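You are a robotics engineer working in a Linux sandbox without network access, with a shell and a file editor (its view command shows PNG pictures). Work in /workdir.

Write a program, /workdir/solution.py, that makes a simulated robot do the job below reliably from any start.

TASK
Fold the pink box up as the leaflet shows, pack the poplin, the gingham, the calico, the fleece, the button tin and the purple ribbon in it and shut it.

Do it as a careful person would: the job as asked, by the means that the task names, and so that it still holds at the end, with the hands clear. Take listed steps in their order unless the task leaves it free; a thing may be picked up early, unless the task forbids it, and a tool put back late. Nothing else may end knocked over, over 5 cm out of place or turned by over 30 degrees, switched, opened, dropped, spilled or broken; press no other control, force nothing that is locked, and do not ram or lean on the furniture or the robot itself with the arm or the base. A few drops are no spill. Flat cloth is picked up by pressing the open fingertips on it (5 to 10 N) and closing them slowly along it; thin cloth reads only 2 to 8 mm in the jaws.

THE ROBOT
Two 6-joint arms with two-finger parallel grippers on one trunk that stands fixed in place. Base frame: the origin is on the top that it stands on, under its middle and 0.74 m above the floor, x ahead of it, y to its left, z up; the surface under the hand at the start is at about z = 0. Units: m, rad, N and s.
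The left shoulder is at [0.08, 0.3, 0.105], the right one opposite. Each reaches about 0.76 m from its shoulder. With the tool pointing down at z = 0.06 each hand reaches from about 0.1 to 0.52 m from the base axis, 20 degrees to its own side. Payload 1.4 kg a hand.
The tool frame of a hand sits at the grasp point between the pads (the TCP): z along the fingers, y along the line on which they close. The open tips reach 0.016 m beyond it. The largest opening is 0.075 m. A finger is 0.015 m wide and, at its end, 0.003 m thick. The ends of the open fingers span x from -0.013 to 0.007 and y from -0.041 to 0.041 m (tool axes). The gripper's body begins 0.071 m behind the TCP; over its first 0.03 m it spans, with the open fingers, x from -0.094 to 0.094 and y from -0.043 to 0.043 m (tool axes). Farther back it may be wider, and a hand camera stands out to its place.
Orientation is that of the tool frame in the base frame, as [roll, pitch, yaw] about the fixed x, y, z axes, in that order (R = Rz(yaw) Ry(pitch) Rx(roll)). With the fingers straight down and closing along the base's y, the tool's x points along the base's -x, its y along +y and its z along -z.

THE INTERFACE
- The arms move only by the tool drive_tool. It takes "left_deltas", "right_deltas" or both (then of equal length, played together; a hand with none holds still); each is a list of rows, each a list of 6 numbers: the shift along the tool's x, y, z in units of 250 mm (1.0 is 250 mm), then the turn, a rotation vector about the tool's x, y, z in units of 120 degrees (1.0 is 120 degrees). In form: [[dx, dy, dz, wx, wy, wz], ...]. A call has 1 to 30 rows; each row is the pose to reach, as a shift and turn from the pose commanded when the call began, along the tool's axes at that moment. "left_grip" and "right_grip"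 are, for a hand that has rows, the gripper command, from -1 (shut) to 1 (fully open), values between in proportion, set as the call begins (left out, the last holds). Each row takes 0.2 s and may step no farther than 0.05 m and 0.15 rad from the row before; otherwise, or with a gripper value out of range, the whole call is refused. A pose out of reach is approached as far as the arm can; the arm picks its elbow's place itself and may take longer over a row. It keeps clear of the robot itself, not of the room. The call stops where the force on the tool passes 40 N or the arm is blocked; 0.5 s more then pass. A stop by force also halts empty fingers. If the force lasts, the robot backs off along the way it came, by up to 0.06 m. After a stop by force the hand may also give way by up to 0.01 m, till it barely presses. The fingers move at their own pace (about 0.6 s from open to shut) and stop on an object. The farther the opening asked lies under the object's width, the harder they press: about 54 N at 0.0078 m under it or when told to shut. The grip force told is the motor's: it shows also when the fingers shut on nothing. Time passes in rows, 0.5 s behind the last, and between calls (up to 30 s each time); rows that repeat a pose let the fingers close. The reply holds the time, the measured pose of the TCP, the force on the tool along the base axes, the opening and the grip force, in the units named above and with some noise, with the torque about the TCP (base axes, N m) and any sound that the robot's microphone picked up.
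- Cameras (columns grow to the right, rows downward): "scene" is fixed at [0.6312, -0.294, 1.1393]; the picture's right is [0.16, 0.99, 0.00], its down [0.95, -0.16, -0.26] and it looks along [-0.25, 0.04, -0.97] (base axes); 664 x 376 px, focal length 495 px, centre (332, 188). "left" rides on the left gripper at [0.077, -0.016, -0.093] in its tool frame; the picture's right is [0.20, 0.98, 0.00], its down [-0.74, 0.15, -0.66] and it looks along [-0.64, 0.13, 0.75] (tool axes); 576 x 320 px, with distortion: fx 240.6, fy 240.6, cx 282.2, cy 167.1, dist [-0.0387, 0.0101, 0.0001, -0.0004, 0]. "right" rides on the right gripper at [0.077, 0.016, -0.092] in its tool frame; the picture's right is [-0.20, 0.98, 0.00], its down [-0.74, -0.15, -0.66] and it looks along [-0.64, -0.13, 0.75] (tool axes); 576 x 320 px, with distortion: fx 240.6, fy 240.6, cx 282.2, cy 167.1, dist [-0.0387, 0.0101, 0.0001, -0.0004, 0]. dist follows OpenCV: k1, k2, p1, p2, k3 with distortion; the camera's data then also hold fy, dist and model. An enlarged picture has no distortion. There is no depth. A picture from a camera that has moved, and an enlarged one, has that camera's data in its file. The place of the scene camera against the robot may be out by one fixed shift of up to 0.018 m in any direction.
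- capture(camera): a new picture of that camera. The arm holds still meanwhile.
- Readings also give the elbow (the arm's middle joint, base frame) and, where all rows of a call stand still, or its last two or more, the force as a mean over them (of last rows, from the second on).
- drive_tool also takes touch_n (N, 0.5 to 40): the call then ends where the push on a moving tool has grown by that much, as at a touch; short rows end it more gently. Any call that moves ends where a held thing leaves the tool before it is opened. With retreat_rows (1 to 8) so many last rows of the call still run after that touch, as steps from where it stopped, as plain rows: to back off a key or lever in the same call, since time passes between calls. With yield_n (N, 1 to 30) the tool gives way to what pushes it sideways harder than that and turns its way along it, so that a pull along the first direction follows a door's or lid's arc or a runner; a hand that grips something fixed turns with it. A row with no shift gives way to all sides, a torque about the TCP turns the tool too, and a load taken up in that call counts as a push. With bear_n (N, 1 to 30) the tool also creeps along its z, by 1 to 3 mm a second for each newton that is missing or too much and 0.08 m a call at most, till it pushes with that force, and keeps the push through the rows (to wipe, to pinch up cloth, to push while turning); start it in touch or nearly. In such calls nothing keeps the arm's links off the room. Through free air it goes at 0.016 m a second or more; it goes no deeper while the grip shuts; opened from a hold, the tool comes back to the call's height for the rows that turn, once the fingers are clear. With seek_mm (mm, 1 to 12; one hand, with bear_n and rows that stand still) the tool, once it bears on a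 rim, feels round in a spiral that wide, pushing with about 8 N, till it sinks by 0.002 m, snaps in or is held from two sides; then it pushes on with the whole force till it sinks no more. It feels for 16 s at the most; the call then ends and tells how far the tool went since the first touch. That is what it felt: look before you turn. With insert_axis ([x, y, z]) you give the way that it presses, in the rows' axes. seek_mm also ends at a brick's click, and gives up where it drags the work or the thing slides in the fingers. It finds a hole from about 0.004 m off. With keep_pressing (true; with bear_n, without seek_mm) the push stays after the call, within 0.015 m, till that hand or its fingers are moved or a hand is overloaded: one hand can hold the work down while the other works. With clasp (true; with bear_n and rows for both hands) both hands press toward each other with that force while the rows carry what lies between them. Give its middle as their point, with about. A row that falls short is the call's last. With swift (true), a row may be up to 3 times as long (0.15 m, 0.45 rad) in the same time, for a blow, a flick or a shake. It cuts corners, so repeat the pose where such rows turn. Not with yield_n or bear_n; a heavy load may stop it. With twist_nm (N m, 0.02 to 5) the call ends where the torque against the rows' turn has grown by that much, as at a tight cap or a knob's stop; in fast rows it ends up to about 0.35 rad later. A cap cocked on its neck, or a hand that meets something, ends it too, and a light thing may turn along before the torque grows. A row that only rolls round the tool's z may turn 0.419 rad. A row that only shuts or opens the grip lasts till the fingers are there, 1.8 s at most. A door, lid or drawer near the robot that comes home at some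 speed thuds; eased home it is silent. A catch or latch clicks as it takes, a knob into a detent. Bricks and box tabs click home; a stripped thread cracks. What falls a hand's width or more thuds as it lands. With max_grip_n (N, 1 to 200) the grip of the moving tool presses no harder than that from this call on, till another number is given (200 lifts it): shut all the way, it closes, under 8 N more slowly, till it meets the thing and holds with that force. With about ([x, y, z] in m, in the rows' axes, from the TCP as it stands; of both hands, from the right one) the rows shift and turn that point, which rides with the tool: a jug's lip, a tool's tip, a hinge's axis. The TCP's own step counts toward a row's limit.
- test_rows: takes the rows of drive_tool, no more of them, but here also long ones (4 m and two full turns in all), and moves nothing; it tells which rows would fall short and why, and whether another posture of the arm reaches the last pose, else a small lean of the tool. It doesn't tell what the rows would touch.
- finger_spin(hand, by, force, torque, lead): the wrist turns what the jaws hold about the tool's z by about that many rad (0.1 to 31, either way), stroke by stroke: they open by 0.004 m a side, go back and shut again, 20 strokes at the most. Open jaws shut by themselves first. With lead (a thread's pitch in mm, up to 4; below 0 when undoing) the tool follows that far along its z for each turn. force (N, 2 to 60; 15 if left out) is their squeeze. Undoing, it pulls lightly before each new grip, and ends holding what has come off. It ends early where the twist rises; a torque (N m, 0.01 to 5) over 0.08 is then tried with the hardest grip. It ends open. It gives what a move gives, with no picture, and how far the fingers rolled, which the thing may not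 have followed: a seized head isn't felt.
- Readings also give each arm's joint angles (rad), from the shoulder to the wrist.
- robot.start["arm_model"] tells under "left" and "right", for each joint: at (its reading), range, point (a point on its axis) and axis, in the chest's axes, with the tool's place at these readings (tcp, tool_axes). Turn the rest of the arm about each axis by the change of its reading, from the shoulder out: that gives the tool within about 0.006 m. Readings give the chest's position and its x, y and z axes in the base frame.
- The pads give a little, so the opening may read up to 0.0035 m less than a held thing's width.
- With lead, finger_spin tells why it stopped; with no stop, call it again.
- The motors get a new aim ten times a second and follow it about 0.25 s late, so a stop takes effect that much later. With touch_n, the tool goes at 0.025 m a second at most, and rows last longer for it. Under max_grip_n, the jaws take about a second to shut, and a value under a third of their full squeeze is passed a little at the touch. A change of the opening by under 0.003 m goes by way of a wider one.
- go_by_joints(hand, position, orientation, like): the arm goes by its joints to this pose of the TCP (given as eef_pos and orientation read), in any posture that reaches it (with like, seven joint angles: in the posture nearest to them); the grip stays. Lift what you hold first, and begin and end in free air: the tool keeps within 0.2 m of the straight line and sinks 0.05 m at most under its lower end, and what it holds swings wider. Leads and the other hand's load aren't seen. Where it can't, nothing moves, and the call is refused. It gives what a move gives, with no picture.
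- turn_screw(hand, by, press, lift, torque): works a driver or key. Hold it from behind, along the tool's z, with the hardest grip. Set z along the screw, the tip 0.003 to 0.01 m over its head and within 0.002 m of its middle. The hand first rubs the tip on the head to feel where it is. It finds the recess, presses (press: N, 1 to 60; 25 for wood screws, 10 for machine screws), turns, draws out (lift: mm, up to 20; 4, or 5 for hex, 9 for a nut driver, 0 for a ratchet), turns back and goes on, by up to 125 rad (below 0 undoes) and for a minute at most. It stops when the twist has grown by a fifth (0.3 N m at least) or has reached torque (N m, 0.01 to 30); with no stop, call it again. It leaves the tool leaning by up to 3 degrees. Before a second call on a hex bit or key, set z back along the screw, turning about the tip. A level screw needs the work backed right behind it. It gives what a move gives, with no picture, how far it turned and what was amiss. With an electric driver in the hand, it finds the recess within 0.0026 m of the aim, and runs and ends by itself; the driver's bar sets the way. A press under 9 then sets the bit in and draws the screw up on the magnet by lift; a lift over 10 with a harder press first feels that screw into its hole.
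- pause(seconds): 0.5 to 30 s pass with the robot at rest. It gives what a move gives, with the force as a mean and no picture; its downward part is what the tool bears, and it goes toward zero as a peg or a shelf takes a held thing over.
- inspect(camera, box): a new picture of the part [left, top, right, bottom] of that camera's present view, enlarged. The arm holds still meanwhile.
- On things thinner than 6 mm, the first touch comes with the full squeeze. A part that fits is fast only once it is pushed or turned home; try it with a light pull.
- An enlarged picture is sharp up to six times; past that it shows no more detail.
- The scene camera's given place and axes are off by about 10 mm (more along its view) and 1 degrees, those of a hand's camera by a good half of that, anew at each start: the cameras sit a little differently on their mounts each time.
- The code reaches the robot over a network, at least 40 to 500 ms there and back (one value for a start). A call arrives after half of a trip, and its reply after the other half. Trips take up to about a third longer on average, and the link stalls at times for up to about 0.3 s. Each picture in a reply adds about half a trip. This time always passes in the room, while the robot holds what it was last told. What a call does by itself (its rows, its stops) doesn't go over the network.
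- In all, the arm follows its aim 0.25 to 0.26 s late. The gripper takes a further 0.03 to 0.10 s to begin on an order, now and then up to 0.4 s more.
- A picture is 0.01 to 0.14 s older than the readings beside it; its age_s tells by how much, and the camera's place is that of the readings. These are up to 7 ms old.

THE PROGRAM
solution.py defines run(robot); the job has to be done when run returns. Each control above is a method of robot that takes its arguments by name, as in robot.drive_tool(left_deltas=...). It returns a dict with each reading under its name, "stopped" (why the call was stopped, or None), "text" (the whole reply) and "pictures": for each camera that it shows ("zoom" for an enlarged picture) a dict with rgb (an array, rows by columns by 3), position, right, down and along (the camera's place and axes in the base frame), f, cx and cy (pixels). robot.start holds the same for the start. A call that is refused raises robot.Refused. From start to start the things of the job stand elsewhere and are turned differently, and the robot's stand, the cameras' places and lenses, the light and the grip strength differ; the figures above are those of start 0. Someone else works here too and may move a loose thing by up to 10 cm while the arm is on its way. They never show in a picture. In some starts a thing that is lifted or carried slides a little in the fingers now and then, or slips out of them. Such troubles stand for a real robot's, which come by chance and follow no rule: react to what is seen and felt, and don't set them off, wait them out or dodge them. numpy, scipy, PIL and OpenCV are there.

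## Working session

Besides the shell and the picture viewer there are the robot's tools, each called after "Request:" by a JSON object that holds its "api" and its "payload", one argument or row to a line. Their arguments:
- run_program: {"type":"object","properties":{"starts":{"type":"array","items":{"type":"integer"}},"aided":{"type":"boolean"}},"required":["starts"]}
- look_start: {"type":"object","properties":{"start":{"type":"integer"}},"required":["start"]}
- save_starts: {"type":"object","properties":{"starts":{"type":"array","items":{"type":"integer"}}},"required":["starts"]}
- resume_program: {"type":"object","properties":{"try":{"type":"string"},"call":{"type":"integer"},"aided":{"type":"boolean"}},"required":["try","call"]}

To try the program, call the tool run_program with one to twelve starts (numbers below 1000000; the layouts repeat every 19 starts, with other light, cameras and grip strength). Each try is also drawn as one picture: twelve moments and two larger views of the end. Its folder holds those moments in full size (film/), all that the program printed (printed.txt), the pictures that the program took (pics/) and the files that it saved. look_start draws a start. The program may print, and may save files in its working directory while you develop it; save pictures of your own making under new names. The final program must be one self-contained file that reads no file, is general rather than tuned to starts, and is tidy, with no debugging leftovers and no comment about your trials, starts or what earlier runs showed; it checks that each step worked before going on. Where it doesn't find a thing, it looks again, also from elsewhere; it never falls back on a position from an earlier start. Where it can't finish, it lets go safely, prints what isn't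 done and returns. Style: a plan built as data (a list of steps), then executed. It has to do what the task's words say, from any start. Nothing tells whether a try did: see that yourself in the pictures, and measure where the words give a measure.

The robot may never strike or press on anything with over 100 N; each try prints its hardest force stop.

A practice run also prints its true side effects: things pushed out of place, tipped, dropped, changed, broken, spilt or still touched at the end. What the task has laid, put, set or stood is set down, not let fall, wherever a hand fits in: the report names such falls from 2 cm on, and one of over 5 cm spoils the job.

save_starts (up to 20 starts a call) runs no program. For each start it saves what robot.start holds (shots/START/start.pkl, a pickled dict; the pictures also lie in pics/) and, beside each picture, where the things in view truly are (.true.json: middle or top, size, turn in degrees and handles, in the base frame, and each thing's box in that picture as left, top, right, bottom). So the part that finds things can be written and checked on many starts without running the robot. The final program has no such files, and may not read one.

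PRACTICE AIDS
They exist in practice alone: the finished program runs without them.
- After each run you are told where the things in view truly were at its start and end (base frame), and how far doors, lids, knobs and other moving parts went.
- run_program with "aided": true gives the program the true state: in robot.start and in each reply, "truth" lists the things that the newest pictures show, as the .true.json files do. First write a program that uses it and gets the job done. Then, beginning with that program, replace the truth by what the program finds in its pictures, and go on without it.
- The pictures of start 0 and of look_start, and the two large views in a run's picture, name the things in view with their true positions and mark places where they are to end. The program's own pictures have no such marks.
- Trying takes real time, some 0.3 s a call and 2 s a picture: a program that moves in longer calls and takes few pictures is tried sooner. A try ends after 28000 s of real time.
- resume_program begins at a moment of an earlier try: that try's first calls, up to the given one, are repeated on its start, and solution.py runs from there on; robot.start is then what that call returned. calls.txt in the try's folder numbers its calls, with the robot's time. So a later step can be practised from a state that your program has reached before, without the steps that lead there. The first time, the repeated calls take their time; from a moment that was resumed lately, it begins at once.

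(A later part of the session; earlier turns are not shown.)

```bash
cd /workdir; cat src/j_job.py src/k_plan.py
```

```text
# ---------------------------------------------------------------- the job

SURE, LIKELY = 0.65, 0.45       # shares of the box's outline that the pictures confirm
ALIKE, FAINTLY = 0.33, 0.25     # how much like itself a thing has to look: anywhere, and where it is expected


def viewpoints(arm, target, above=80):
    """Poses from which the hand's camera looks at a point, from different sides."""
    for back, spin in itertools.product((0.1, 0.17, 0.04), (0, 45, -45, 90, -90)):
        R = arm.facing(target, 5, spin)
        T = arm.within_reach(pose(target * LEVEL + back * unit(R[:, 0] * LEVEL) + Z * max(125, above + 16) * MM, R))
        if arm.slack(T) > 0.03 and apply(T, HAND_HULL)[:, 0].min() > min(0.16, target[0] - 0.07):
            yield T


class Job:
    """The steps of the work. Each looks at what is there, can be tried again, and checks its effect."""

    def __init__(self, robot):
        self.body = Body(robot)
        self.left, self.right = self.body.arms
        self.table = Table(self.right.foot)
        self.things = things_to_pack()
        self.box = None
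        self.instead = None     # how the box may be instead, if the work since it was last seen has gone otherwise
        self.doubt = {}         # by how many degrees the creases that were worked since then may be off
        self.glimpse = pose()   # where the box seemed to be when a hand last came to it

    # ---- getting about

    @property
    def headroom(self):
        """The height (mm) above which a hand is clear of the box, however its creases have come to rest."""
        if not self.box:
            return 50
        boxes = [self.box.changed({name: self.box.angles[name] + k * spread for name, spread in self.doubt.items()})
                 for k in (-2, -1, 0, 1)]
        return max(25, *(box.rim()[:, 2].max() / MM for box in boxes + [self.instead])) + 25

    def other(self, arm):
        return self.left if arm is self.right else self.right

    def travel(self, arm, T, **options):
        self.body.travel(arm, T, self.headroom, **options)

    def park(self, arm):
        """Take an arm aside; if it does not get there, the other one, which may be in its way, goes first."""
        for mover in (arm, self.other(arm), arm):
            if not arm.parked:
                with contextlib.suppress(Failed):
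                    self.body.travel(mover, mover.parking, max(self.headroom, 90))
        if not arm.parked:
            raise Failed(f"the {arm.side} arm is blocked")

    def let_go(self):
        """Open the jaws a little, and draw the hands straight back as far as they go."""
        for arm in self.body.arms:
            if not arm.parked and apply(arm.goal, TIP)[2] < self.headroom * MM:
                self.body.relax(arm)
                with contextlib.suppress(Failed):
                    self.body.brush(arm, arm.now, min(OPEN, arm.gap + 20), rest=3, max_grip_n=200)
                    self.body.move(arm, [arm.within_reach(raised(arm.goal @ pose(mm(0, 0, -45)), 5))], step=15)

    def withdraw(self):
        self.let_go()
        for arm in self.body.arms:
            self.park(arm)

    def recover(self):
        self.let_go()
        if self.box:
            self.doubt = {name: 25 for name in self.doubt}
            self.look()

    # ---- looking

    def view(self, arm, T):
        self.travel(arm, T, gap=OPEN)
        return self.body.picture(arm)

    def calibrate(self):
        """Find the flat blank, fit the arms and the cameras to what they see of it, and map the table round it."""
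        body, left, right = self.body, self.left, self.right
        for arm in body.arms:
            arm.adopt(*arm.nominal)
            self.park(arm)
        hint = find_blank([body.picture()])
        tours = {right: [self.view(right, P) for P in calibration_poses(right, hint, 12)]}
        T = fit_arm_and_blank(right, tours[right], hint)
        self.park(right)
        tours[left] = [self.view(left, P) for P in calibration_poses(left, T, 10)]
        fit_arm(left, tours[left], T)
        self.park(left)
        scene = body.picture()
        place_camera(scene, T, (1, 0.3), (6, 4, 4), (25, 1.5))
        points = (vec(0.28, -0.62, 0), vec(0.48, -0.5, 0), vec(0.48, -0.15, 0), vec(0.28, -0.03, 0), T[:3, 3])
        views = [self.view(right, P) for point in points for P in itertools.islice(viewpoints(right, point, 130), 1)]
        blank, share = Box(T).fitted(views[-1:], {}, 20)
        if share < LIKELY or (apart(blank.T, T) > vec(7 * MM, 2)).any():
            raise Failed("the blank has been moved")
        for arm, pictures in tours.items():
            for picture in pictures:
                picture.camera = arm.true_pose(picture.joints) @ arm.mount
        body.scene_camera = scene.camera
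        self.box = self.instead = Box(T)
        self.table.update(tours[right] + tours[left] + views + [scene, body.picture()], self.box)

    def look(self, least=LIKELY):
        """Find the box again, and how far the creases in doubt are folded; what is surprising, from more sides."""
        self.park(self.left)
        if self.box.angles["back wall"] > 10:
            self.doubt = {"back wall": 4, **self.doubt}
        views, box, share = [], None, 0
        for T in itertools.islice(viewpoints(self.right, self.box.T[:3, 3], self.headroom), 3):
            views.append(self.view(self.right, T))
            pictures = [self.body.picture()] + views
            box, share = self.box.fitted(pictures, self.doubt, 20)
            if share < SURE:
                guesses = [self.box, self.instead, self.box.searched(pictures[:2]), self.instead.searched(pictures[:2])]
                box, share = max((guess.fitted(pictures, self.doubt, 20) for guess in guesses), key=lambda fit: fit[1])
            if share >= SURE and all(abs(box.angles[name] - self.box.angles[name]) < 12 for name in self.doubt):
                break
        if share < least:
            raise Failed("the box is not to be seen as it should be")
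        self.box, self.instead, self.doubt = box, box, {}
        for thing in self.things:
            if thing.slot:
                thing.T = self.in_box(thing.slot)

    def check_box(self, picture, leeway=1):
        """Make sure that the box has not moved while a hand was on its way; a small offset seen twice is the view's."""
        box, share = self.box.fitted([self.body.picture(), picture], {}, 15)
        if (apart(box.T, self.glimpse) < vec(3 * MM, 1)).all():
            leeway = 2.5
        self.glimpse = box.T
        if (apart(box.T, self.box.T) > vec(7 * MM, 3) * leeway).any() or share < LIKELY / 2:
            raise Failed("the box has moved")

    def come_to_box(self, arm, T, gap):
        self.travel(arm, T, gap=gap)
        self.check_box(self.body.picture(arm))

    def expect(self, name, least):
        if self.box.angles[name] < least:
            self.doubt = {name: 15}
            raise Failed(f"the {name} stands at {self.box.angles[name]:.0f} degrees")

    # ---- moving the box

    def slide(self, way, spots=MIDDLE_SPOTS, spins=ANY_SPIN):
        arm = self.right
        poses = easiest(arm, slides(arm, way, spots, spins))
        self.come_to_box(arm, poses[0], OPEN)
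        self.body.move(arm, poses[:-2], step=15, turn=5, rest=1)
        self.body.move(arm, poses[-2:])
        self.box = self.box.at(way[-1])
        self.look()

    def turn_blank(self, angle):
        """Shift the flat blank to where there is room for it, and turn it by a corner."""
        def option(spot):
            way = swivel(self.box, spot, angle)
            shift, cost = self.table.clearing(map(Box, way), [apply(T, spot) for T in way])
            ways = slides(self.right, [shift @ T for T in way], [spot], LENGTHWISE)
            return cost + 5 * max(0, 0.15 - max(ease(self.right, poses) for poses in ways)), shift, spot

        for allowance in (0.012, 0.025, 0.025, np.inf):
            _, shift, spot = min(map(option, CORNER_SPOTS), key=lambda entry: entry[0])
            if norm(shift[:3, 3]) < allowance:
                return self.slide(swivel(self.box, spot, angle), [spot], LENGTHWISE)
            self.slide([self.box.T, shift @ self.box.T])

    def slide_to_edge(self):
        """Slide the flat blank till its front half hangs over the table's edge."""
        goal = self.table.clear_place(self.box.at(flat(self.table.edge, -0.33, 90)))
        for _ in range(16):
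            miss, turn = (goal - self.box.T)[:3, 3], wrap(90 - yaw_of(self.box.T))
            if abs(turn) > (7 if norm(miss) < 0.06 else 4):
                self.turn_blank(np.clip(turn, -40, 40))
            elif abs(miss[0]) > 0.008 or abs(miss[1]) > 0.025:
                self.slide(self.table.way(self.box, pose(miss) @ self.box.T))
            else:
                return
        raise Failed("the blank does not follow the fingertips")

    def pinch(self, arm, plan):
        body = self.body
        self.come_to_box(arm, plan.approach[0], plan.gap)
        body.move(arm, plan.approach[1:], step=15, rest=1)
        body.move(arm, plan.work[:1], gap=0, rest=4)
        if not 0.8 < arm.gap < 5:
            raise Failed("the jaws have missed the card")
        self.instead = plan.result
        self.doubt = {name: 15 for name, angle in plan.result.angles.items() if angle != self.box.angles[name]}
        body.move(arm, plan.work[1:], step=25, turn=6, rest=1)
        if plan.dwell:
            body.wait(plan.dwell)
        if arm.gap < 0.8:
            raise Failed("the card has slipped from the jaws")
        self.box = plan.result
        body.move(arm, plan.back, step=25, rest=1)
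        body.grip(arm, 22)
        body.move(arm, [arm.within_reach(T) for T in plan.retreat])

    def carry(self, goal):
        way = self.table.way(self.box, goal, share=1 / (apart(self.box.T, goal)[1] // 72 + 1))
        self.pinch(self.right, easiest(self.right, carries(self.right, self.box, way)))
        self.look()

    def bring(self, x, y, yaw, leeway=1):
        """Carry the box to where the arms can do the next thing, unless it lies about there."""
        for _ in range(4):
            goal = self.table.clear_place(self.box.at(flat(x, y, yaw)))
            if (apart(self.box.T, goal) < vec(0.02, 6) * leeway).all():
                return
            self.carry(goal)
        raise Failed("the box does not go where it is carried")

    def plan(self, *works):
        """The easiest way for each work: an arm, a planner and its arguments. If need be, the box is carried within reach."""
        def ways(T):
            return [easiest(arm, planner(arm, self.box.at(T), *arguments)) for arm, planner, *arguments in works]

        def suits(T, least):
            with contextlib.suppress(Failed):
                return all(ease(work[0], way) > least for work, way in zip(works, ways(T)))

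        if self.box.angles["right side"] > 45 and not suits(self.box.T, 0.03):
            steps = sorted(itertools.product((0, 1, -1), (0, 1, -1), (0, 1, -1, 2, -2)), key=norm)
            places = (self.table.clear_place(self.box.at(self.box.T @ flat(*vec(*step) * (0.03, 0.03, 6)))) for step in steps)
            for goal in itertools.islice((T for T in places if suits(T, EASY)), 1):
                self.carry(goal)
        return ways(self.box.T)

    # ---- folding

    def fold(self, name, least, planner, *arguments):
        """Fold a crease so far that it comes to rest at the least angle or more."""
        arm = self.left if name == "left wing" else self.right
        if self.box.angles[name] < least:
            plan, = self.plan((arm, planner, *arguments))
            self.park(self.other(arm))
            self.pinch(arm, plan)
            self.look()
            self.limit(name, plan.result.angles[name] + 9)
        self.expect(name, least)

    def limit(self, name, most):
        """Whatever the pictures suggest, a crease rests no farther in than the fold can have left it."""
        self.box = self.instead = self.box.changed({name: min(self.box.angles[name], most)})

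    def turn_ear(self, name):
        """An ear hardly shows against the box, but it falls short by most of what the box has turned along with it."""
        before = self.box
        self.fold(name, 82, ear_folds, name)
        self.limit(name, max(89 - 0.7 * apart(before.T, self.box.T)[1], before.angles[name] + 3))
        self.expect(name, 82)

    def follow(self, arm, strokes, step, most_lag=np.inf):
        self.come_to_box(arm, *strokes[0])
        for T, gap in strokes[1:]:
            self.body.brush(arm, T, gap, step=step, turn=4, rest=1)
            if norm(arm.lag(T)) > most_lag:
                raise Failed("the hand is stuck on the card")

    def roll(self):
        """Roll the front wall over the ears, and lock its tabs in their slots."""
        arm = self.right
        rolled = {**ROLLED, **dict.fromkeys(("left side", "right side", "left front ear", "right front ear"), 90)}
        curled = self.box.angles["inner wall"] > 30
        self.expect("front wall", 78 if curled else 0)
        strokes, = self.plan((arm, straddles if curled else rolls))
        self.follow(arm, strokes.steps, step=8)
        self.box = self.box.changed(rolled)
        self.instead, self.doubt = self.box.changed(UNROLLED), {"front wall": 10}
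        self.squeeze_wall(strokes.steps[-1][0])
        self.look()
        self.expect("front wall", 78)
        self.seat_wall()

    def squeeze_wall(self, T):
        """A hard squeeze brings the tabs over their slots; as it eases, the pads slide down and draw the tabs in."""
        arm, body = self.right, self.body
        if arm.lag(T)[2] > 15:
            raise Failed("the fingers have not come down astride the front wall")
        for force in (7, 10, 13, 16):
            if arm.lag(T)[2] > 2.5:
                body.brush(arm, arm.pressing(T, -Z * force), 23, step=8, rest=1)
        for gaps in ((0, 7, 8), (0, 7, 8), (0, 7, 8, 9), (0, 7, 8, 9), (0, 7, 8, 9)):
            level = raised(T, min(0, arm.lag(T)[2]) if arm.gap > 18 else 0)     # a rising pad would lift a slanting wall
            body.brush(arm, level, None, step=8, rest=2)
            body.brush(arm, level, 0, rest=8)
            if arm.gap < 6:
                raise Failed("the front wall does not lie round the ears")
            drawn = arm.pressing(raised(T, max(0, arm.lag(T)[2] - 3)), -Z * 20)
            with contextlib.suppress(Failed):
                for gap in gaps:
                    body.brush(arm, drawn, gap, step=6, rest=6)
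                    if body.clicks >= 2:
                        break
            body.brush(arm, arm.now, None, step=12, rest=1)
            body.brush(arm, arm.goal, 14, rest=5)
            if arm.squeeze < 1.2 and body.clicks >= 2:
                break
        body.grip(arm, 22 if arm.squeeze < 1.2 else OPEN)
        body.move(arm, [raised(T, 50)], step=15)

    def seat_wall(self):
        """Press the rolled wall down till its tabs click and its top lies level."""
< truncated lines 310-328 >
...ocal[:2]) < (100, 70)).all():
            under = [other.slot for other in self.things if other.slot and not other.round and other is not thing]
            return max([3] + [z + 16 for x, _, z in under if abs(x - local[0]) < 25]) * MM
        pixels = picture.project(np.array([point * LEVEL + rot(Z * a) @ mm(48, 0, 0) for a in range(0, 360, 10)]))[0]
        mat, lit = (sample(np.float32(mask), pixels).sum() for mask in (picture.mat, picture.rgb.max(2) > 100))
        return 0 if mat > 0.65 * lit else BOARD

    def sight(self, thing, picture, middle, reach, least=FAINTLY):
        """Note where a thing lies, if the picture shows it within reach of a point."""
        T, likeness = thing.seen_in(picture, middle, reach)
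        if likeness > least / 2:
            T, likeness = thing.seen_in(picture, vec(*T[:2, 3], self.bearing(thing, picture, T[:3, 3])), 0.025)
        on_cloth = any(other.found and not other.round and norm((other.T - T)[:2, 3]) < 0.036 for other in self.things)
        thing.found = likeness > least * (1.35 if thing.round and on_cloth else 1) and T[0, 3] < self.table.edge
        if thing.found:
            thing.T = T

    def views_of(self, point, first, count):
        """Pictures of a point on the table, taken by a hand from different sides."""
        arm = self.left if point[1] > -0.05 else self.right
        for T in itertools.islice(viewpoints(arm, point, self.headroom), first, first + count):
            self.park(self.other(arm))
            yield self.view(arm, T)

    def find_things(self):
        """Look for the things whose place isn't known: where they were last, then all over the table.

        If none of the views is clear, a dim likeness will do: the hand looks closely before it takes anything.
        """
        def search(last):
            for picture in [] if last is None else self.views_of(last[:3, 3], 0, 3):
                yield picture, vec(*last[:2, 3], BOARD), 0.11, FAINTLY
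            taken = []
            for side, y, x in itertools.product((0, 1, 2), (0.1, 0.23, -0.03, -0.17), (0.36, 0.24)):
                for picture in self.views_of(vec(x, y, 0), side, 1):
                    taken.append((picture, vec(x, y, BOARD), 0.15))
                    yield *taken[-1], ALIKE
            for share, view in itertools.product((1, 0.8, 0.6), taken):
                yield *view, share * FAINTLY

        views = search(next((thing.T for thing in self.things if not thing.found), None))
        while missing := [thing for thing in self.things if not thing.found]:
            view = next(views, None)
            if not view:
                raise Failed(f"the {missing[0].name} is nowhere to be seen")
            for thing in missing:
                self.sight(thing, *view)

    def ways_to_take(self, arm, thing, goal):
        rim = self.box.rim()
        others = np.vstack([other.rim() for other in self.things if other.name != thing.name])
        return transfers(arm, thing, goal, rim[rim[:, 2] > 0.03], others)

    def carrier(self, thing, goal):
        """The arm that takes a thing to a goal with the least lean of its hand, and that lean: 90 if neither can."""
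        leans = [(arm, next((abs(way.lean) for way in self.ways_to_take(arm, thing, goal) if ease(arm, way) > EASY), 90))
                 for arm in (self.right, self.left)]
        return min(leans, key=lambda pair: pair[1])

    def in_box(self, slot):
        return self.box.T @ pose(mm(*slot), rot(Z * 90))

    def pick(self, arm, thing, goal):
        """Take hold of a thing where the hand's own camera sees it from right above."""
        body, expected = self.body, thing.T
        self.park(self.other(arm))
        picture = self.view(arm, easiest(arm, self.ways_to_take(arm, thing, goal)).carry[0])
        self.sight(thing, picture, expected[:3, 3], 0.11)
        if not thing.found or apart(expected, thing.T)[0] > 0.03:
            raise Failed(f"the {thing.name} is not where it was seen")
        plan = easiest(arm, self.ways_to_take(arm, thing, goal))
        self.travel(arm, plan.carry[0], gap=plan.gap, rest=1)
        body.settle(arm, plan.carry[0])
        thing.found = False
        body.move(arm, [plan.grasp], step=12, rest=1)
        if arm.lag(plan.grasp)[2] > 10:
            raise Failed(f"the fingers do not get down beside the {thing.name}")
        body.settle(arm, plan.grasp, 3, tries=1)
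        body.grip(arm, 0, max_grip_n=25)
        if not 36 < arm.gap < 48:
            raise Failed(f"the jaws have missed the {thing.name}")
        return plan

    def set_down(self, arm, T, above):
        self.body.move(arm, [T], step=10, rest=1)
        self.body.grip(arm, 51, max_grip_n=200)
        self.body.move(arm, [above], step=15)

    def transfer(self, arm, thing, goal):
        """Carry a thing to a goal, or put it back if the box has moved meanwhile."""
        body = self.body
        plan = self.pick(arm, thing, goal)
        over = plan.carry[-1]
        try:
            body.move(arm, plan.carry[:1], step=15, rest=1)
            body.move(arm, plan.carry[1:], step=25, rest=1)
            body.settle(arm, over, 2)
            self.check_box(body.picture(arm))
            self.set_down(arm, plan.place, over)
        except Slipped:
            thing.T = arm.now @ inv(plan.place) @ goal
            raise
        except Failed:
            body.move(arm, [raised(arm.goal, (over - arm.goal)[2, 3] / MM), plan.carry[0]], step=25, rest=1)
            self.set_down(arm, plan.grasp, plan.carry[0])
            raise
        thing.T = goal
        body.grip(arm, OPEN)
        for picture in itertools.chain([body.picture(arm)], self.views_of(goal[:3, 3], 0, 2)):
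            self.sight(thing, picture, goal[:3, 3], 0.06)
            if thing.found and apart(goal, thing.T)[0] < 0.014:
                return
        raise Failed(f"the {thing.name} does not lie where it was put")

    def pass_on(self, thing, goal):
        """Put a thing on the bare mat, at a place from which a hand can take it on to a goal."""
        places = [flat(x, y, yaw) for x in np.arange(0.2, 0.42, 0.04) for y in np.arange(-0.1, 0.2, 0.04) for yaw in (0, 60, 120)]
        for place in sorted(places, key=lambda place: apart(place, goal)[0]):
            others = np.vstack([self.box.rim()] + [other.T[:3, 3] for other in self.things])
            if min(self.table.room_at(place[None, :3, 3])[0] + 0.025, norm((others - place[:3, 3]) * LEVEL).min()) > 0.07:
                arm, lean = self.carrier(thing, place)
                if lean < 90 and self.carrier(replace(thing, T=place), goal)[1] < 30:
                    return self.transfer(arm, thing, place)
        for other in self.things:
            other.found = bool(other.slot)      # a closer look may show more room between them
        raise Failed(f"the {thing.name} is out of reach")

    def pack(self, name):
        thing = next(thing for thing in self.things if thing.name == name)
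        self.find_things()
        lean = functools.cache(lambda i, slot: self.carrier(self.things[i], self.in_box(slot))[1])
        rest = range(self.things.index(thing), len(self.things))
        slot = min(layouts(self.things), key=lambda slots: sum(lean(i, slots[i]) ** 2 for i in rest))[rest[0]]
        goal = self.in_box(slot)
        if lean(rest[0], slot) == 90:
            self.pass_on(thing, goal)
        self.transfer(self.carrier(thing, goal)[0], thing, goal)
        thing.T, thing.slot = goal, slot

    # ---- shutting the lid

    def clear_flap_way(self):
        """Slide the foremost thing back to its place if a jolt has sent it toward the front wall."""
        thing = min(self.things, key=lambda thing: thing.slot[1])
        goal = self.in_box(thing.slot)
        for picture in itertools.chain([self.body.picture(self.right)], self.views_of(goal[:3, 3], 0, 2)):
            self.sight(thing, picture, goal[:3, 3], 0.03)
            if thing.found:
                break
        if thing.found and (goal - thing.T)[:3, 3] @ self.box.T[:3, 1] > 8 * MM:
            arm = self.carrier(thing, goal)[0]
            plan = self.pick(arm, thing, goal)
            self.set_down(arm, plan.place, plan.carry[-1])
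            self.look()

    def swing_lid(self, swing, hold):
        """The left hand holds the tray down while the right one brings the lid over it, and till the creases ease."""
        body, left, right = self.body, self.left, self.right
        self.come_to_box(right, swing[0], OPEN)
        self.come_to_box(left, hold[0], 50)
        body.move(left, hold[1:], step=12, rest=1)
        self.box = self.box.changed({"back wall": 88, "lid": 53})
        self.instead, self.doubt = self.box.changed(SPRUNG_OPEN), {"back wall": 12, "lid": 20, **dict.fromkeys(WINGS, 15)}
        body.move(right, swing[1:], step=12, rest=1)
        body.wait(20)
        body.move(left, [hold[1], hold[0], moved_along(self.box, hold[0], -130, 0, 10)], step=25)

    def tuck_wings(self):
        """With the jaws astride the lid's side edges, the hands press the wings in and lower the lid."""
        body, left, right = self.body, self.left, self.right
        if self.box.lid_angle > 135:
            return
        self.box = self.instead = self.box.changed(dict.fromkeys(WINGS, 50))
        self.doubt = {"back wall": 8, "lid": 3, **dict.fromkeys(WINGS, 12)}
        self.look()
        self.clear_flap_way()
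        for name in WINGS:
            self.fold(name, 43, lid_edge_folds, name, 97, 1)
        *cage, swing, hold = self.plan((left, cages), (right, cages), (right, swings), (left, holds))
        self.swing_lid(swing, hold)
        above, *down = cage[0].approach
        way = thin_out(left.goal, left.swing_to(left.goal, moved_along(self.box, above, -80, 0, 0)))
        body.move(left, way + [above], gap=OPEN, step=30)
        self.check_box(body.picture(left), 2)
        body.settle(left, above)
        body.move(left, down, step=10)
        for row, aims in zip(zip(cage[0].squeeze, cage[1].squeeze), zip(cage[0].aims, cage[1].aims)):
            body.move_together(body.arms, [row], step=5, turn=2, rest=1)
            for arm, T in zip(body.arms, aims):
                arm.correct(T, 0.5)
        body.move_together(body.arms, zip(cage[0].lowering, cage[1].lowering), step=5, turn=2, rest=1)
        body.move_together(body.arms, zip(cage[0].retreat, cage[1].retreat), step=10)
        self.box = self.box.changed(TUCKED)
        self.look()
        self.expect("lid", 135 - self.box.angles["back wall"])

    def shut(self):
        """Draw the flap in behind the front wall, and press the lid home."""
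        arm, body = self.right, self.body
        self.tuck_wings()
        *tuck, (pressed, _), (home, _), (above, _) = easiest(arm, flap_tucks(arm, self.box)).steps
        self.instead, self.doubt = self.box.changed(SPRUNG_OPEN), {"back wall": 5, "lid": 12}
        self.follow(arm, tuck, step=5, most_lag=25)
        if arm.lag(home)[2] > 8:
            raise Failed("the lid does not go down")
        body.move(arm, [pressed], step=6, rest=1)
        body.wait(20)
        proud = arm.lag(home)[2]
        body.move(arm, [home, above], step=10)
        self.box = self.box.changed(dict.fromkeys(("back wall", "lid", "flap"), 90))
        if proud > 2.5:
            raise Failed(f"the lid stays {proud:.0f} mm too high")
        self.look(SURE)
        self.expect("back wall", 84)
        self.expect("lid", 170 - self.box.angles["back wall"])


# ---------------------------------------------------------------- the plan

# Where the box has to lie for the arms to reach their work: x, y, its turn, and any extra leeway.
AT_EDGE = "half over the table's edge"
FOR_SIDES = (0.41, -0.33, 90)
FOR_FRONT = (0.35, -0.39, 185)
FOR_BACK_EARS = (0.375, -0.33, 150)
FOR_BACK_WALL = (0.421, -0.308, 138)
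BETWEEN_ARMS = (0.305, -0.17, 273)
FOR_PACKING = (*BETWEEN_ARMS, 2)

# What is to be done, where the box lies for it, the step that does it, and that step's arguments.
PLAN = [
    ("find the blank", None, Job.calibrate),
    ("lift the left side", AT_EDGE, Job.fold, "left side", 45, side_lifts, "left side"),
    ("lift the right side", AT_EDGE, Job.fold, "right side", 45, side_lifts, "right side"),
    ("fold the left side up", FOR_SIDES, Job.fold, "left side", 80, side_folds, "left side"),
    ("fold the right side up", FOR_SIDES, Job.fold, "right side", 80, side_folds, "right side"),
    ("turn the right front ear in", FOR_FRONT, Job.turn_ear, "right front ear"),
    ("turn the left front ear in", FOR_FRONT, Job.turn_ear, "left front ear"),
    ("lift the front wall", FOR_FRONT, Job.fold, "front wall", 15, front_wall_bends),
    ("fold the front wall up", FOR_FRONT, Job.fold, "front wall", 38, front_wall_folds),
    ("bend the front wall over", FOR_FRONT, Job.fold, "wall top", 20, wall_top_folds),
    ("roll the front wall in", FOR_FRONT, Job.roll),
    ("turn the right back ear in", FOR_BACK_EARS, Job.turn_ear, "right back ear"),
    ("turn the left back ear in", FOR_BACK_EARS, Job.turn_ear, "left back ear"),
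    ("raise the back wall", FOR_BACK_WALL, Job.fold, "back wall", 28, back_wall_bends),
    ("fold the flap", FOR_BACK_WALL, Job.fold, "flap", 78, lid_edge_folds, "flap", 150, 15),
    ("fold the right wing", BETWEEN_ARMS, Job.fold, "right wing", 46, lid_edge_folds, "right wing", 97, 1),
    ("fold the left wing", BETWEEN_ARMS, Job.fold, "left wing", 46, lid_edge_folds, "left wing", 97, 1),
    ("pack the poplin", FOR_PACKING, Job.pack, "poplin"),
    ("pack the gingham", FOR_PACKING, Job.pack, "gingham"),
    ("pack the calico", FOR_PACKING, Job.pack, "calico"),
    ("pack the fleece", FOR_PACKING, Job.pack, "fleece"),
    ("pack the button tin", FOR_PACKING, Job.pack, "button tin"),
    ("pack the purple ribbon", FOR_PACKING, Job.pack, "purple ribbon"),
    ("tuck the lid's wings in", BETWEEN_ARMS, Job.tuck_wings),
    ("shut the lid", None, Job.shut),
]
ATTEMPTS = 6


def carry_out(job, title, place, action, *arguments):
    """Do one step of the plan; after a failure, let go, look at what there is now and try again."""
    for attempt in range(ATTEMPTS):
        try:
            if attempt:
                job.recover()
            if place is AT_EDGE:
                job.slide_to_edge()
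            elif place:
                job.bring(*place)
            return action(job, *arguments)
        except Failed as failure:
            if attempt == ATTEMPTS - 1:
                raise
            print(f"Trying again to {title}: {failure}.")


def run(robot):
    job = Job(robot)
    for number, step in enumerate(PLAN):
        try:
            carry_out(job, *step)
        except Failed as failure:
            print(f"Could not {step[0]}: {failure}.")
            print("Not done:", "; ".join(title for title, *_ in PLAN[number:]))
            break
    else:
        print("The box is folded, packed and shut.")
    try:
        job.withdraw()
    except Failed as failure:
        print(f"The hands could not be parked: {failure}.")
```

```bash
cd /workdir; sed -n 120,150p runs/106_start206/log.txt | cut -c1-260; echo ...; sed -n 390,470p runs/106_start206/log.txt | grep -v '  way' | cut -c1-200; sed -n 292,302p runs/106_start206/calls.txt | cut -c1-250
```

```text
 fit 278 0.83 d32/14.4 E[375 -416 -162.9] FW16 | T[391 -421 -162.0 0] LS89 RS88 LFE77 RFE89 FW14
== 7 lift the front wall call 279 t 497.6
  way carries right 3 0.36
  chk 283 0.82 d0/0.1 E[375 -416 -162.8] | T[391 -421 -162.0 0] RS88 RFE89 FW14 RBE-13
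   . 284 pinch r tip (103 2 18) lag (0 2 0) F (1 1 1) gap 30.4/0.1 T[391 -421 -162.0 0] RS88 RFE89 FW14 RBE-13
   . 285 pinch r tip (102 2 18) lag (-0 2 0) F (0 0 -0) gap 2.0/58.7 T[391 -421 -162.0 0] RS86 RFE89 FW14 RBE-13
   . 286 pinch r tip (115 -52 21) lag (-1 1 -1) F (0 0 -1) gap 2.0/59.2 T[367 -395 -174.0 1] RS85 RFE89 FW14 RBE-13
   . 287 pinch r tip (101 0 18) lag (-2 0 0) F (-0 0 0) gap 2.0/59.3 T[367 -395 -174.0 0] RS86 RFE89 FW14 RBE-13
   . 288 grip r tip (101 0 17) lag (-1 0 -0) F (-0 1 -0) gap 22.0/0.0 T[367 -395 -174.0 0] RS86 RFE89 FW14 RBE-13
   . 289 pinch r tip (105 -1 61) lag (-0 -1 -1) F (-1 1 -0) gap 22.0/0.0 T[367 -395 -174.0 0] RS86 RFE89 FW14 RBE-13
 fit 293 0.86 d2/0.2 E[351 -388 -174.8] | T[367 -395 -174.0 0] LS89 RS86 LFE77 RFE89 FW14 RBE-13
  way front_wall_folds right 2 0.17
  way front_wall_folds right 2 0.17
  chk 297 0.88 d1/0.2 E[351 -389 -174.9] | T[367 -395 -174.0 0] LS89 RS86 LFE77 RFE89 FW14
STOP 298 stopped in row 6 (right hand): the force on the tool passed its limit at 40 N (the readings are from after the stop); the commanded pose is now the me
FAILED 298 move_together a move was cut short (stopped in row 6 (right hand): the force on the tool passed its limit at 40 N (the readings are from after the stop); the commanded pose is now the measured one)
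   . 298 pinch r tip (-1 -121 14) lag (0 0 0) F (0 -0 -0) gap 24.2/0.0 T[367 -395 -174.0 0] LS89 RS86 LFE77 RFE89 FW14 RBE-13
   . 299 brush r tip (-2 -117 22) lag (-0 4 8) F (-0 -1 2) gap 44.0/0.0 T[367 -395 -174.0 0] LS89 RS86 LFE77 RFE89 FW14 RBE-13
   . 300 let_go r tip (10 -158 41) lag (0 0 1) F (1 2 -0) gap 44.2/0.2 T[367 -395 -174.0 0] LS89 RS86 LFE77 RFE89 FW14 RBE-13
 fit 304 0.87 d1/0.2 E[351 -389 -175.0] | T[367 -395 -174.0 0] LS89 RS86 LFE77 RFE89 FW14 RBE-13
  way front_wall_folds right 2 0.17
  way front_wall_folds right 2 0.17
  chk 308 0.87 d0/0.1 E[351 -389 -174.9] | T[367 -395 -174.0 0] LS89 RS86 LFE77 RFE89 FW14
   . 309 pinch r tip (-2 -99 13) lag (-2 -1 4) F (-1 -1 2) gap 23.8/0.1 T[368 -397 -174.0 0] LS89 RS86 LFE77 RFE89 FW16 RBE-13
   . 310 pinch r tip (-1 -95 15) lag (-1 2 5) F (-0 -1 1) gap 2.4/58.7 T[368 -402 -174.0 0] LS87 RS86 LFE77 RFE89 FW25 WT4 RBE-13
   . 311 pinch r tip (-3 -67 34) lag (-6 4 8) F (0 0 3) gap 2.4/58.4 T[369 -403 -175.0 0] LS84 RS86 LFE89 RFE89 FW86 WT4 RBE-13
   . 313 pinch r tip (-3 -87 26) lag (-3 1 4) F (-1 1 1) gap 2.4/59.0 T[368 -402 -174.0 0] LS84 RS86 LFE89 RFE89 FW50 WT2 RBE-13
   . 314 grip r tip (-3 -87 26) lag (-3 1 3) F (0 0 0) gap 22.4/0.1 T[368 -402 -174.0 0] LS84 RS86 LFE89 RFE89 FW49 RBE-13
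   . 315 pinch r tip (3 -133 83) lag (3 3 -1) F (2 1 -1) gap 22.4/0.0 T[368 -402 -174.0 0] LS84 RS86 LFE89 RFE89 FW49 RBE-13
 fit 319 0.79 d6/0.4 E[352 -395 -175.4] FW52 | T[368 -402 -174.0 0] LS84 RS86 LFE89 RFE89 FW49 RBE-13
== 8 fold the front wall up call 320 t 576.7
...
   . 641 set_down l tip (-60 5 26) lag (-2 -0 0) F (2 1 3) gap 43.3/21.7 T[318 -189 -85.0 0] LS90 RS89 FW89 WT88 IW90 LBE90 RBE89 BW34
   . 642 grip l tip (-61 4 24) lag (-3 -1 -2) F (2 0 0) gap 51.3/0.1 T[318 -189 -85.0 0] LS90 RS89 FW89 WT88 IW90 LBE90 RBE89 BW34
   . 643 set_down l tip (-59 5 67) lag (-1 0 1) F (-4 -1 -1) gap 51.3/0.1 T[318 -189 -85.0 0] LS90 FW89 WT88 IW90 LBE90 RBE89 BW34 LW50
   . 644 grip l tip (-58 5 67) lag (0 0 1) F (-2 -0 -1) gap 75.0/0.0 T[318 -189 -85.0 0] LS90 FW89 WT88 IW90 LBE90 RBE89 BW34 LW50
   .see 646 fleece 0.78 (306 -121 19) 7 d (0 3) | T ('(320 -129 27)', -176.0, 0)
  see 646 fleece 0.78 (305 -122 19) 7 d (-1 -1) | T ('(320 -129 27)', -176.0, 0)
== 20 pack the fleece call 647 t 1199.2
FAILED 647 pass_on the button tin is out of reach
   . 648 brush l tip (-57 6 68) lag (1 0 1) F (-2 -0 -1) gap 75.0/0.1 T[318 -189 -85.0 0] LS90 FW89 WT88 IW90 LBE90 RBE89 BW34 LW50
   . 649 let_go l tip (-57 -17 110) lag (1 0 -1) F (-4 -1 -2) gap 75.0/0.2 T[318 -189 -85.0 0] LS90 RS89 FW89 WT88 IW90 LBE90 RBE89 BW34
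 fit 655 0.94 d0/0.0 E[306 -182 -85.9] BW33 | T[318 -189 -85.0 0] RS89 RFE90 FW89 WT88 IW90 RBE89 BW34 RW50
   .see 660 button tin 0.32 (407 162 8) 150 d (0 2) | T ('(416 155 17)', 155.0, 0)
  see 660 button tin 0.34 (408 162 8) 150 d (1 -1) | T ('(416 155 17)', 155.0, 0)
   .see 660 purple ribbon 0.97 (319 204 8) -15 d (-89 44) | T ('(326 197 17)', 155.0, 0)
  see 660 purple ribbon 0.98 (318 205 8) -15 d (-1 1) | T ('(326 197 17)', 155.0, 0)
FAILED 660 pass_on the button tin is out of reach
 fit 666 0.94 d0/0.0 E[305 -182 -85.9] BW33 | T[318 -189 -85.0 0] RS89 RFE90 FW89 WT88 IW90 RBE89 BW34 RW50
   .see 671 button tin 0.35 (408 162 8) 150 d (0 0) | T ('(416 155 17)', 155.0, 0)
  see 671 button tin 0.35 (409 161 8) 150 d (1 -1) | T ('(416 155 17)', 155.0, 0)
   .see 671 purple ribbon 0.98 (318 205 8) -15 d (-90 44) | T ('(326 197 17)', 155.0, 0)
  see 671 purple ribbon 0.98 (319 204 8) -15 d (1 -1) | T ('(326 197 17)', 155.0, 0)
FAILED 671 pass_on the button tin is out of reach
 fit 677 0.93 d1/0.0 E[306 -182 -85.9] BW33 | T[318 -189 -85.0 0] RS89 RFE90 FW89 WT88 IW90 RBE89 BW34 RW50
   .see 682 button tin 0.28 (409 161 8) 150 d (0 0) | T ('(416 155 17)', 155.0, 0)
  see 682 button tin 0.27 (408 162 8) 150 d (-1 1) | T ('(416 155 17)', 155.0, 0)
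   .see 682 purple ribbon 0.98 (319 204 8) -15 d (-90 44) | T ('(326 197 17)', 155.0, 0)
  see 682 purple ribbon 0.98 (318 205 8) -15 d (-1 1) | T ('(326 197 17)', 155.0, 0)
   .see 685 button tin 0.61 (408 162 8) 150 d (-0 0) | T ('(416 155 17)', 155.0, 0)
  see 685 button tin 0.60 (409 162 8) 150 d (1 1) | T ('(416 155 17)', 155.0, 0)
   . 687 settle l tip (-336 127 57) lag (1 -0 -1) F (-1 -2 -1) gap 62.0/0.0 T[318 -189 -85.0 0] LS90 RS89 RFE90 LBE90 RBE89 LW50
   . 688 settle l tip (-336 127 57) lag (-0 -0 -1) F (-0 0 -1) gap 62.0/0.1 T[318 -189 -85.0 0] LS90 RS89 RFE90 LBE90 RBE89 LW50
   . 689 pick l tip (-337 128 18) lag (-1 0 6) F (0 0 0) gap 62.0/0.1 T[318 -189 -85.0 0] LS90 RS89 RFE90 LBE90 RBE89 LW50
   . 690 settle l tip (-338 128 13) lag (-1 1 1) F (2 1 1) gap 62.0/0.0 T[318 -189 -85.0 0] LS90 RS89 RFE90 LBE90 RBE89 LW50
   . 691 grip l tip (-337 127 11) lag (-1 -0 -1) F (-0 -0 0) gap 42.9/21.8 T[318 -189 -85.0 0] LS90 RS89 RFE90 LBE90 RBE89 LW50
   . 692 transfer l tip (-338 126 53) lag (-2 -1 -5) F (-0 -0 -0) gap 42.9/21.4 T[318 -189 -85.0 0] LS90 RS89 RFE90 LBE90 RBE89 LW50
   . 693 transfer l tip (-170 -93 57) lag (-0 1 -1) F (1 1 0) gap 42.9/21.3 T[318 -189 -85.0 0] LS90 RFE90 FW89 WT88 IW90 LBE90 BW34
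  chk 696 0.86 d1/0.0 E[305 -183 -85.9] | T[318 -189 -85.0 0] LS90 RFE90 FW89 WT88 IW90 LBE90 BW34
   . 697 set_down l tip (-170 -92 4) lag (-1 2 -0) F (0 -0 0) gap 42.9/21.7 T[318 -189 -85.0 0] LS90 RFE90 FW89 WT88 IW90 LBE90 BW34
   . 698 grip l tip (-170 -92 3) lag (-0 2 -1) F (0 0 0) gap 50.8/0.0 T[318 -189 -85.0 0] LS90 RFE90 FW89 WT88 IW90 LBE90 BW34
   . 699 set_down l tip (-171 -93 53) lag (-2 1 -5) F (-1 0 -0) gap 50.8/0.1 T[318 -189 -85.0 0] LS90 RFE90 FW89 WT88 IW90 LBE90 BW34
   . 700 grip l tip (-170 -92 56) lag (-0 2 -2) F (0 0 -0) gap 74.8/0.1 T[318 -189 -85.0 0] LS90 RFE90 FW89 WT88 IW90 LBE90 BW34
   .see 702 button tin 0.78 (202 -19 0) 105 d (2 2) | T ('(212 -29 9)', 110.0, 0)
  see 702 button tin 0.81 (202 -21 0) 105 d (1 -2) | T ('(212 -29 9)', 110.0, 0)
   .see 706 button tin 0.86 (205 -21 0) 105 d (3 0) | T ('(212 -29 9)', 110.0, 0)
  see 706 button tin 0.84 (203 -18 0) 105 d (-2 2) | T ('(212 -29 9)', 110.0, 0)
   . 708 settle r tip (-171 -91 58) lag (-0 -0 -1) F (-0 0 -0) gap 62.5/0.0 T[318 -189 -85.0 0] LS90 LFE90 FW89 WT88 IW90 LBE90 BW34
   . 709 pick r tip (-170 -90 6) lag (1 0 1) F (-0 -1 1) gap 62.5/0.0 T[318 -189 -85.0 0] LS90 LFE90 FW89 WT88 IW90 LBE90 BW34
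   . 710 grip r tip (-169 -91 5) lag (2 -0 -1) F (-0 -0 -0) gap 42.9/20.3 T[318 -189 -85.0 0] LS90 LFE90 FW89 WT88 IW90 LBE90 BW34
   . 711 transfer r tip (-169 -91 55) lag (1 -0 -4) F (0 0 -0) gap 42.9/20.6 T[318 -189 -85.0 0] LS90 LFE90 FW89 WT88 IW90 LBE90 BW34
   . 712 transfer r tip (59 -36 64) lag (1 1 -0) F (0 -1 -0) gap 42.9/20.6 T[318 -189 -85.0 0] LS90 RS89 LFE90 FW89 WT88 IW90 RBE89 BW34
  chk 715 0.90 d0/0.3 E[306 -183 -86.3] | T[318 -189 -85.0 0] LS90 RS89 LFE90 FW89 WT88 IW90 RBE89 BW34
   . 716 set_down r tip (60 -37 10) lag (2 -0 1) F (1 -0 -0) gap 42.9/20.6 T[318 -189 -85.0 0] LS90 RS89 LFE90 FW89 WT88 IW90 RBE89 BW34
   . 717 grip r tip (60 -37 10) lag (2 -0 2) F (0 0 0) gap 50.8/0.0 T[318 -190 -85.0 0] LS90 RS89 LFE90 FW89 WT88 IW90 RBE89 BW34
   . 718 set_down r tip (59 -37 61) lag (1 -0 -3) F (1 0 -0) gap 50.8/0.1 T[318 -190 -85.0 0] LS90 RS89 LFE90 FW89 WT88 IW90 RBE89 BW34
   . 719 grip r tip (59 -37 62) lag (1 -0 -2) F (0 1 -0) gap 74.8/0.0 T[318 -190 -85.0 0] LS90 RS89 LFE90 FW89 WT88 IW90 RBE89 BW34
   .see 721 button tin 0.76 (273 -246 3) 30 d (0 -3) | T ('(286 -253 12)', 27.0, 0)
  see 721 button tin 0.82 (272 -245 3) 30 d (-1 1) | T ('(286 -253 12)', 27.0, 0)
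== 21 pack the button tin call 722 t 1355.0
   .see 725 purple ribbon 0.80 (323 204 8) 120 d (5 -2) | T ('(326 197 17)', 155.0, 0)
  see 725 purple ribbon 0.99 (320 204 8) -15 d (-2 1) | T ('(326 197 17)', 155.0, 0)
   . 727 settle r tip (-383 42 56) lag (1 -0 -5) F (-1 1 -0) gap 61.8/0.1 T[318 -190 -85.0 0] LS90 LFE90 WT88 IW90 LBE90 BW34 LW50
   . 728 settle r tip (-384 42 62) lag (0 0 1) F (-1 1 1) gap 61.8/0.1 T[318 -190 -85.0 0] LS90 LFE90 WT88 IW90 LBE90 BW34 LW50
   . 729 pick r tip (-384 42 18) lag (0 -0 3) F (0 0 1) gap 61.8/0.2 T[318 -190 -85.0 0] LS90 LFE90 WT88 IW90 LBE90 BW34 LW50
   . 730 grip r tip (-384 41 18) lag (0 -1 3) F (1 -0 -0) gap 42.9/20.6 T[318 -190 -85.0 0] LS90 LFE90 WT88 IW90 LBE90 BW34 LW50
   . 731 transfer r tip (-384 43 65) lag (0 1 4) F (-5 2 0) gap 42.9/20.6 T[318 -190 -85.0 0] LS90 LFE90 WT88 IW90 LBE90 BW34 LW50
   . 732 transfer r tip (59 29 65) lag (1 -2 -0) F (0 -1 -1) gap 42.9/21.1 T[318 -190 -85.0 0] RS89 FW89 WT88 IW90 RBE89 BW34 RW50
   . 733 settle r tip (58 31 66) lag (0 -0 0) F (-0 -2 -0) gap 42.9/20.9 T[318 -190 -85.0 0] RS89 FW89 WT88 IW90 RBE89 BW34 RW50
  chk 736 0.85 d1/0.1 E[306 -183 -85.8] | T[318 -190 -85.0 0] RS89 FW89 WT88 IW90 RBE89 BW34 RW50
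   . 737 set_down r tip (58 32 12) lag (0 1 2) F (0 0 0) gap 42.9/21.0 T[318 -190 -85.0 0] RS89 FW89 WT88 IW90 RBE89 BW34 RW50
   . 738 grip r tip (58 31 11) lag (-0 0 1) F (-0 -1 -0) gap 50.8/0.0 T[318 -190 -85.0 0] RS89 FW89 WT88 IW90 RBE89 BW34 RW50
   . 739 set_down r tip (59 30 65) lag (1 -1 -1) F (-0 2 0) gap 50.8/0.0 T[318 -190 -85.0 0] RS89 FW89 WT88 IW90 RBE89 BW34 RW50
   . 740 grip r tip (59 31 65) lag (1 -0 -1) F (0 0 -0) gap 74.8/0.1 T[318 -190 -85.0 0] RS89 FW89 WT88 IW90 RBE89 BW34 RW50
   .see 742 purple ribbon 0.97 (342 -238 3) -15 d (2 0) | T ('(355 -245 12)', 175.0, 0)
  see 742 purple ribbon 0.98 (342 -239 3) -15 d (-1 -1) | T ('(355 -245 12)', 175.0, 0)
== 22 pack the purple ribbon call 743 t 1389.9
292 514.2 s capture
293 514.4 s capture
294 518.6 s drive_tool
295 519.7 s pause
296 519.8 s capture
297 519.9 s capture
298 521.9 s drive_tool
299 523.5 s drive_tool
300 524.9 s drive_tool
301 528.9 s drive_tool
302 530.0 s pause
```

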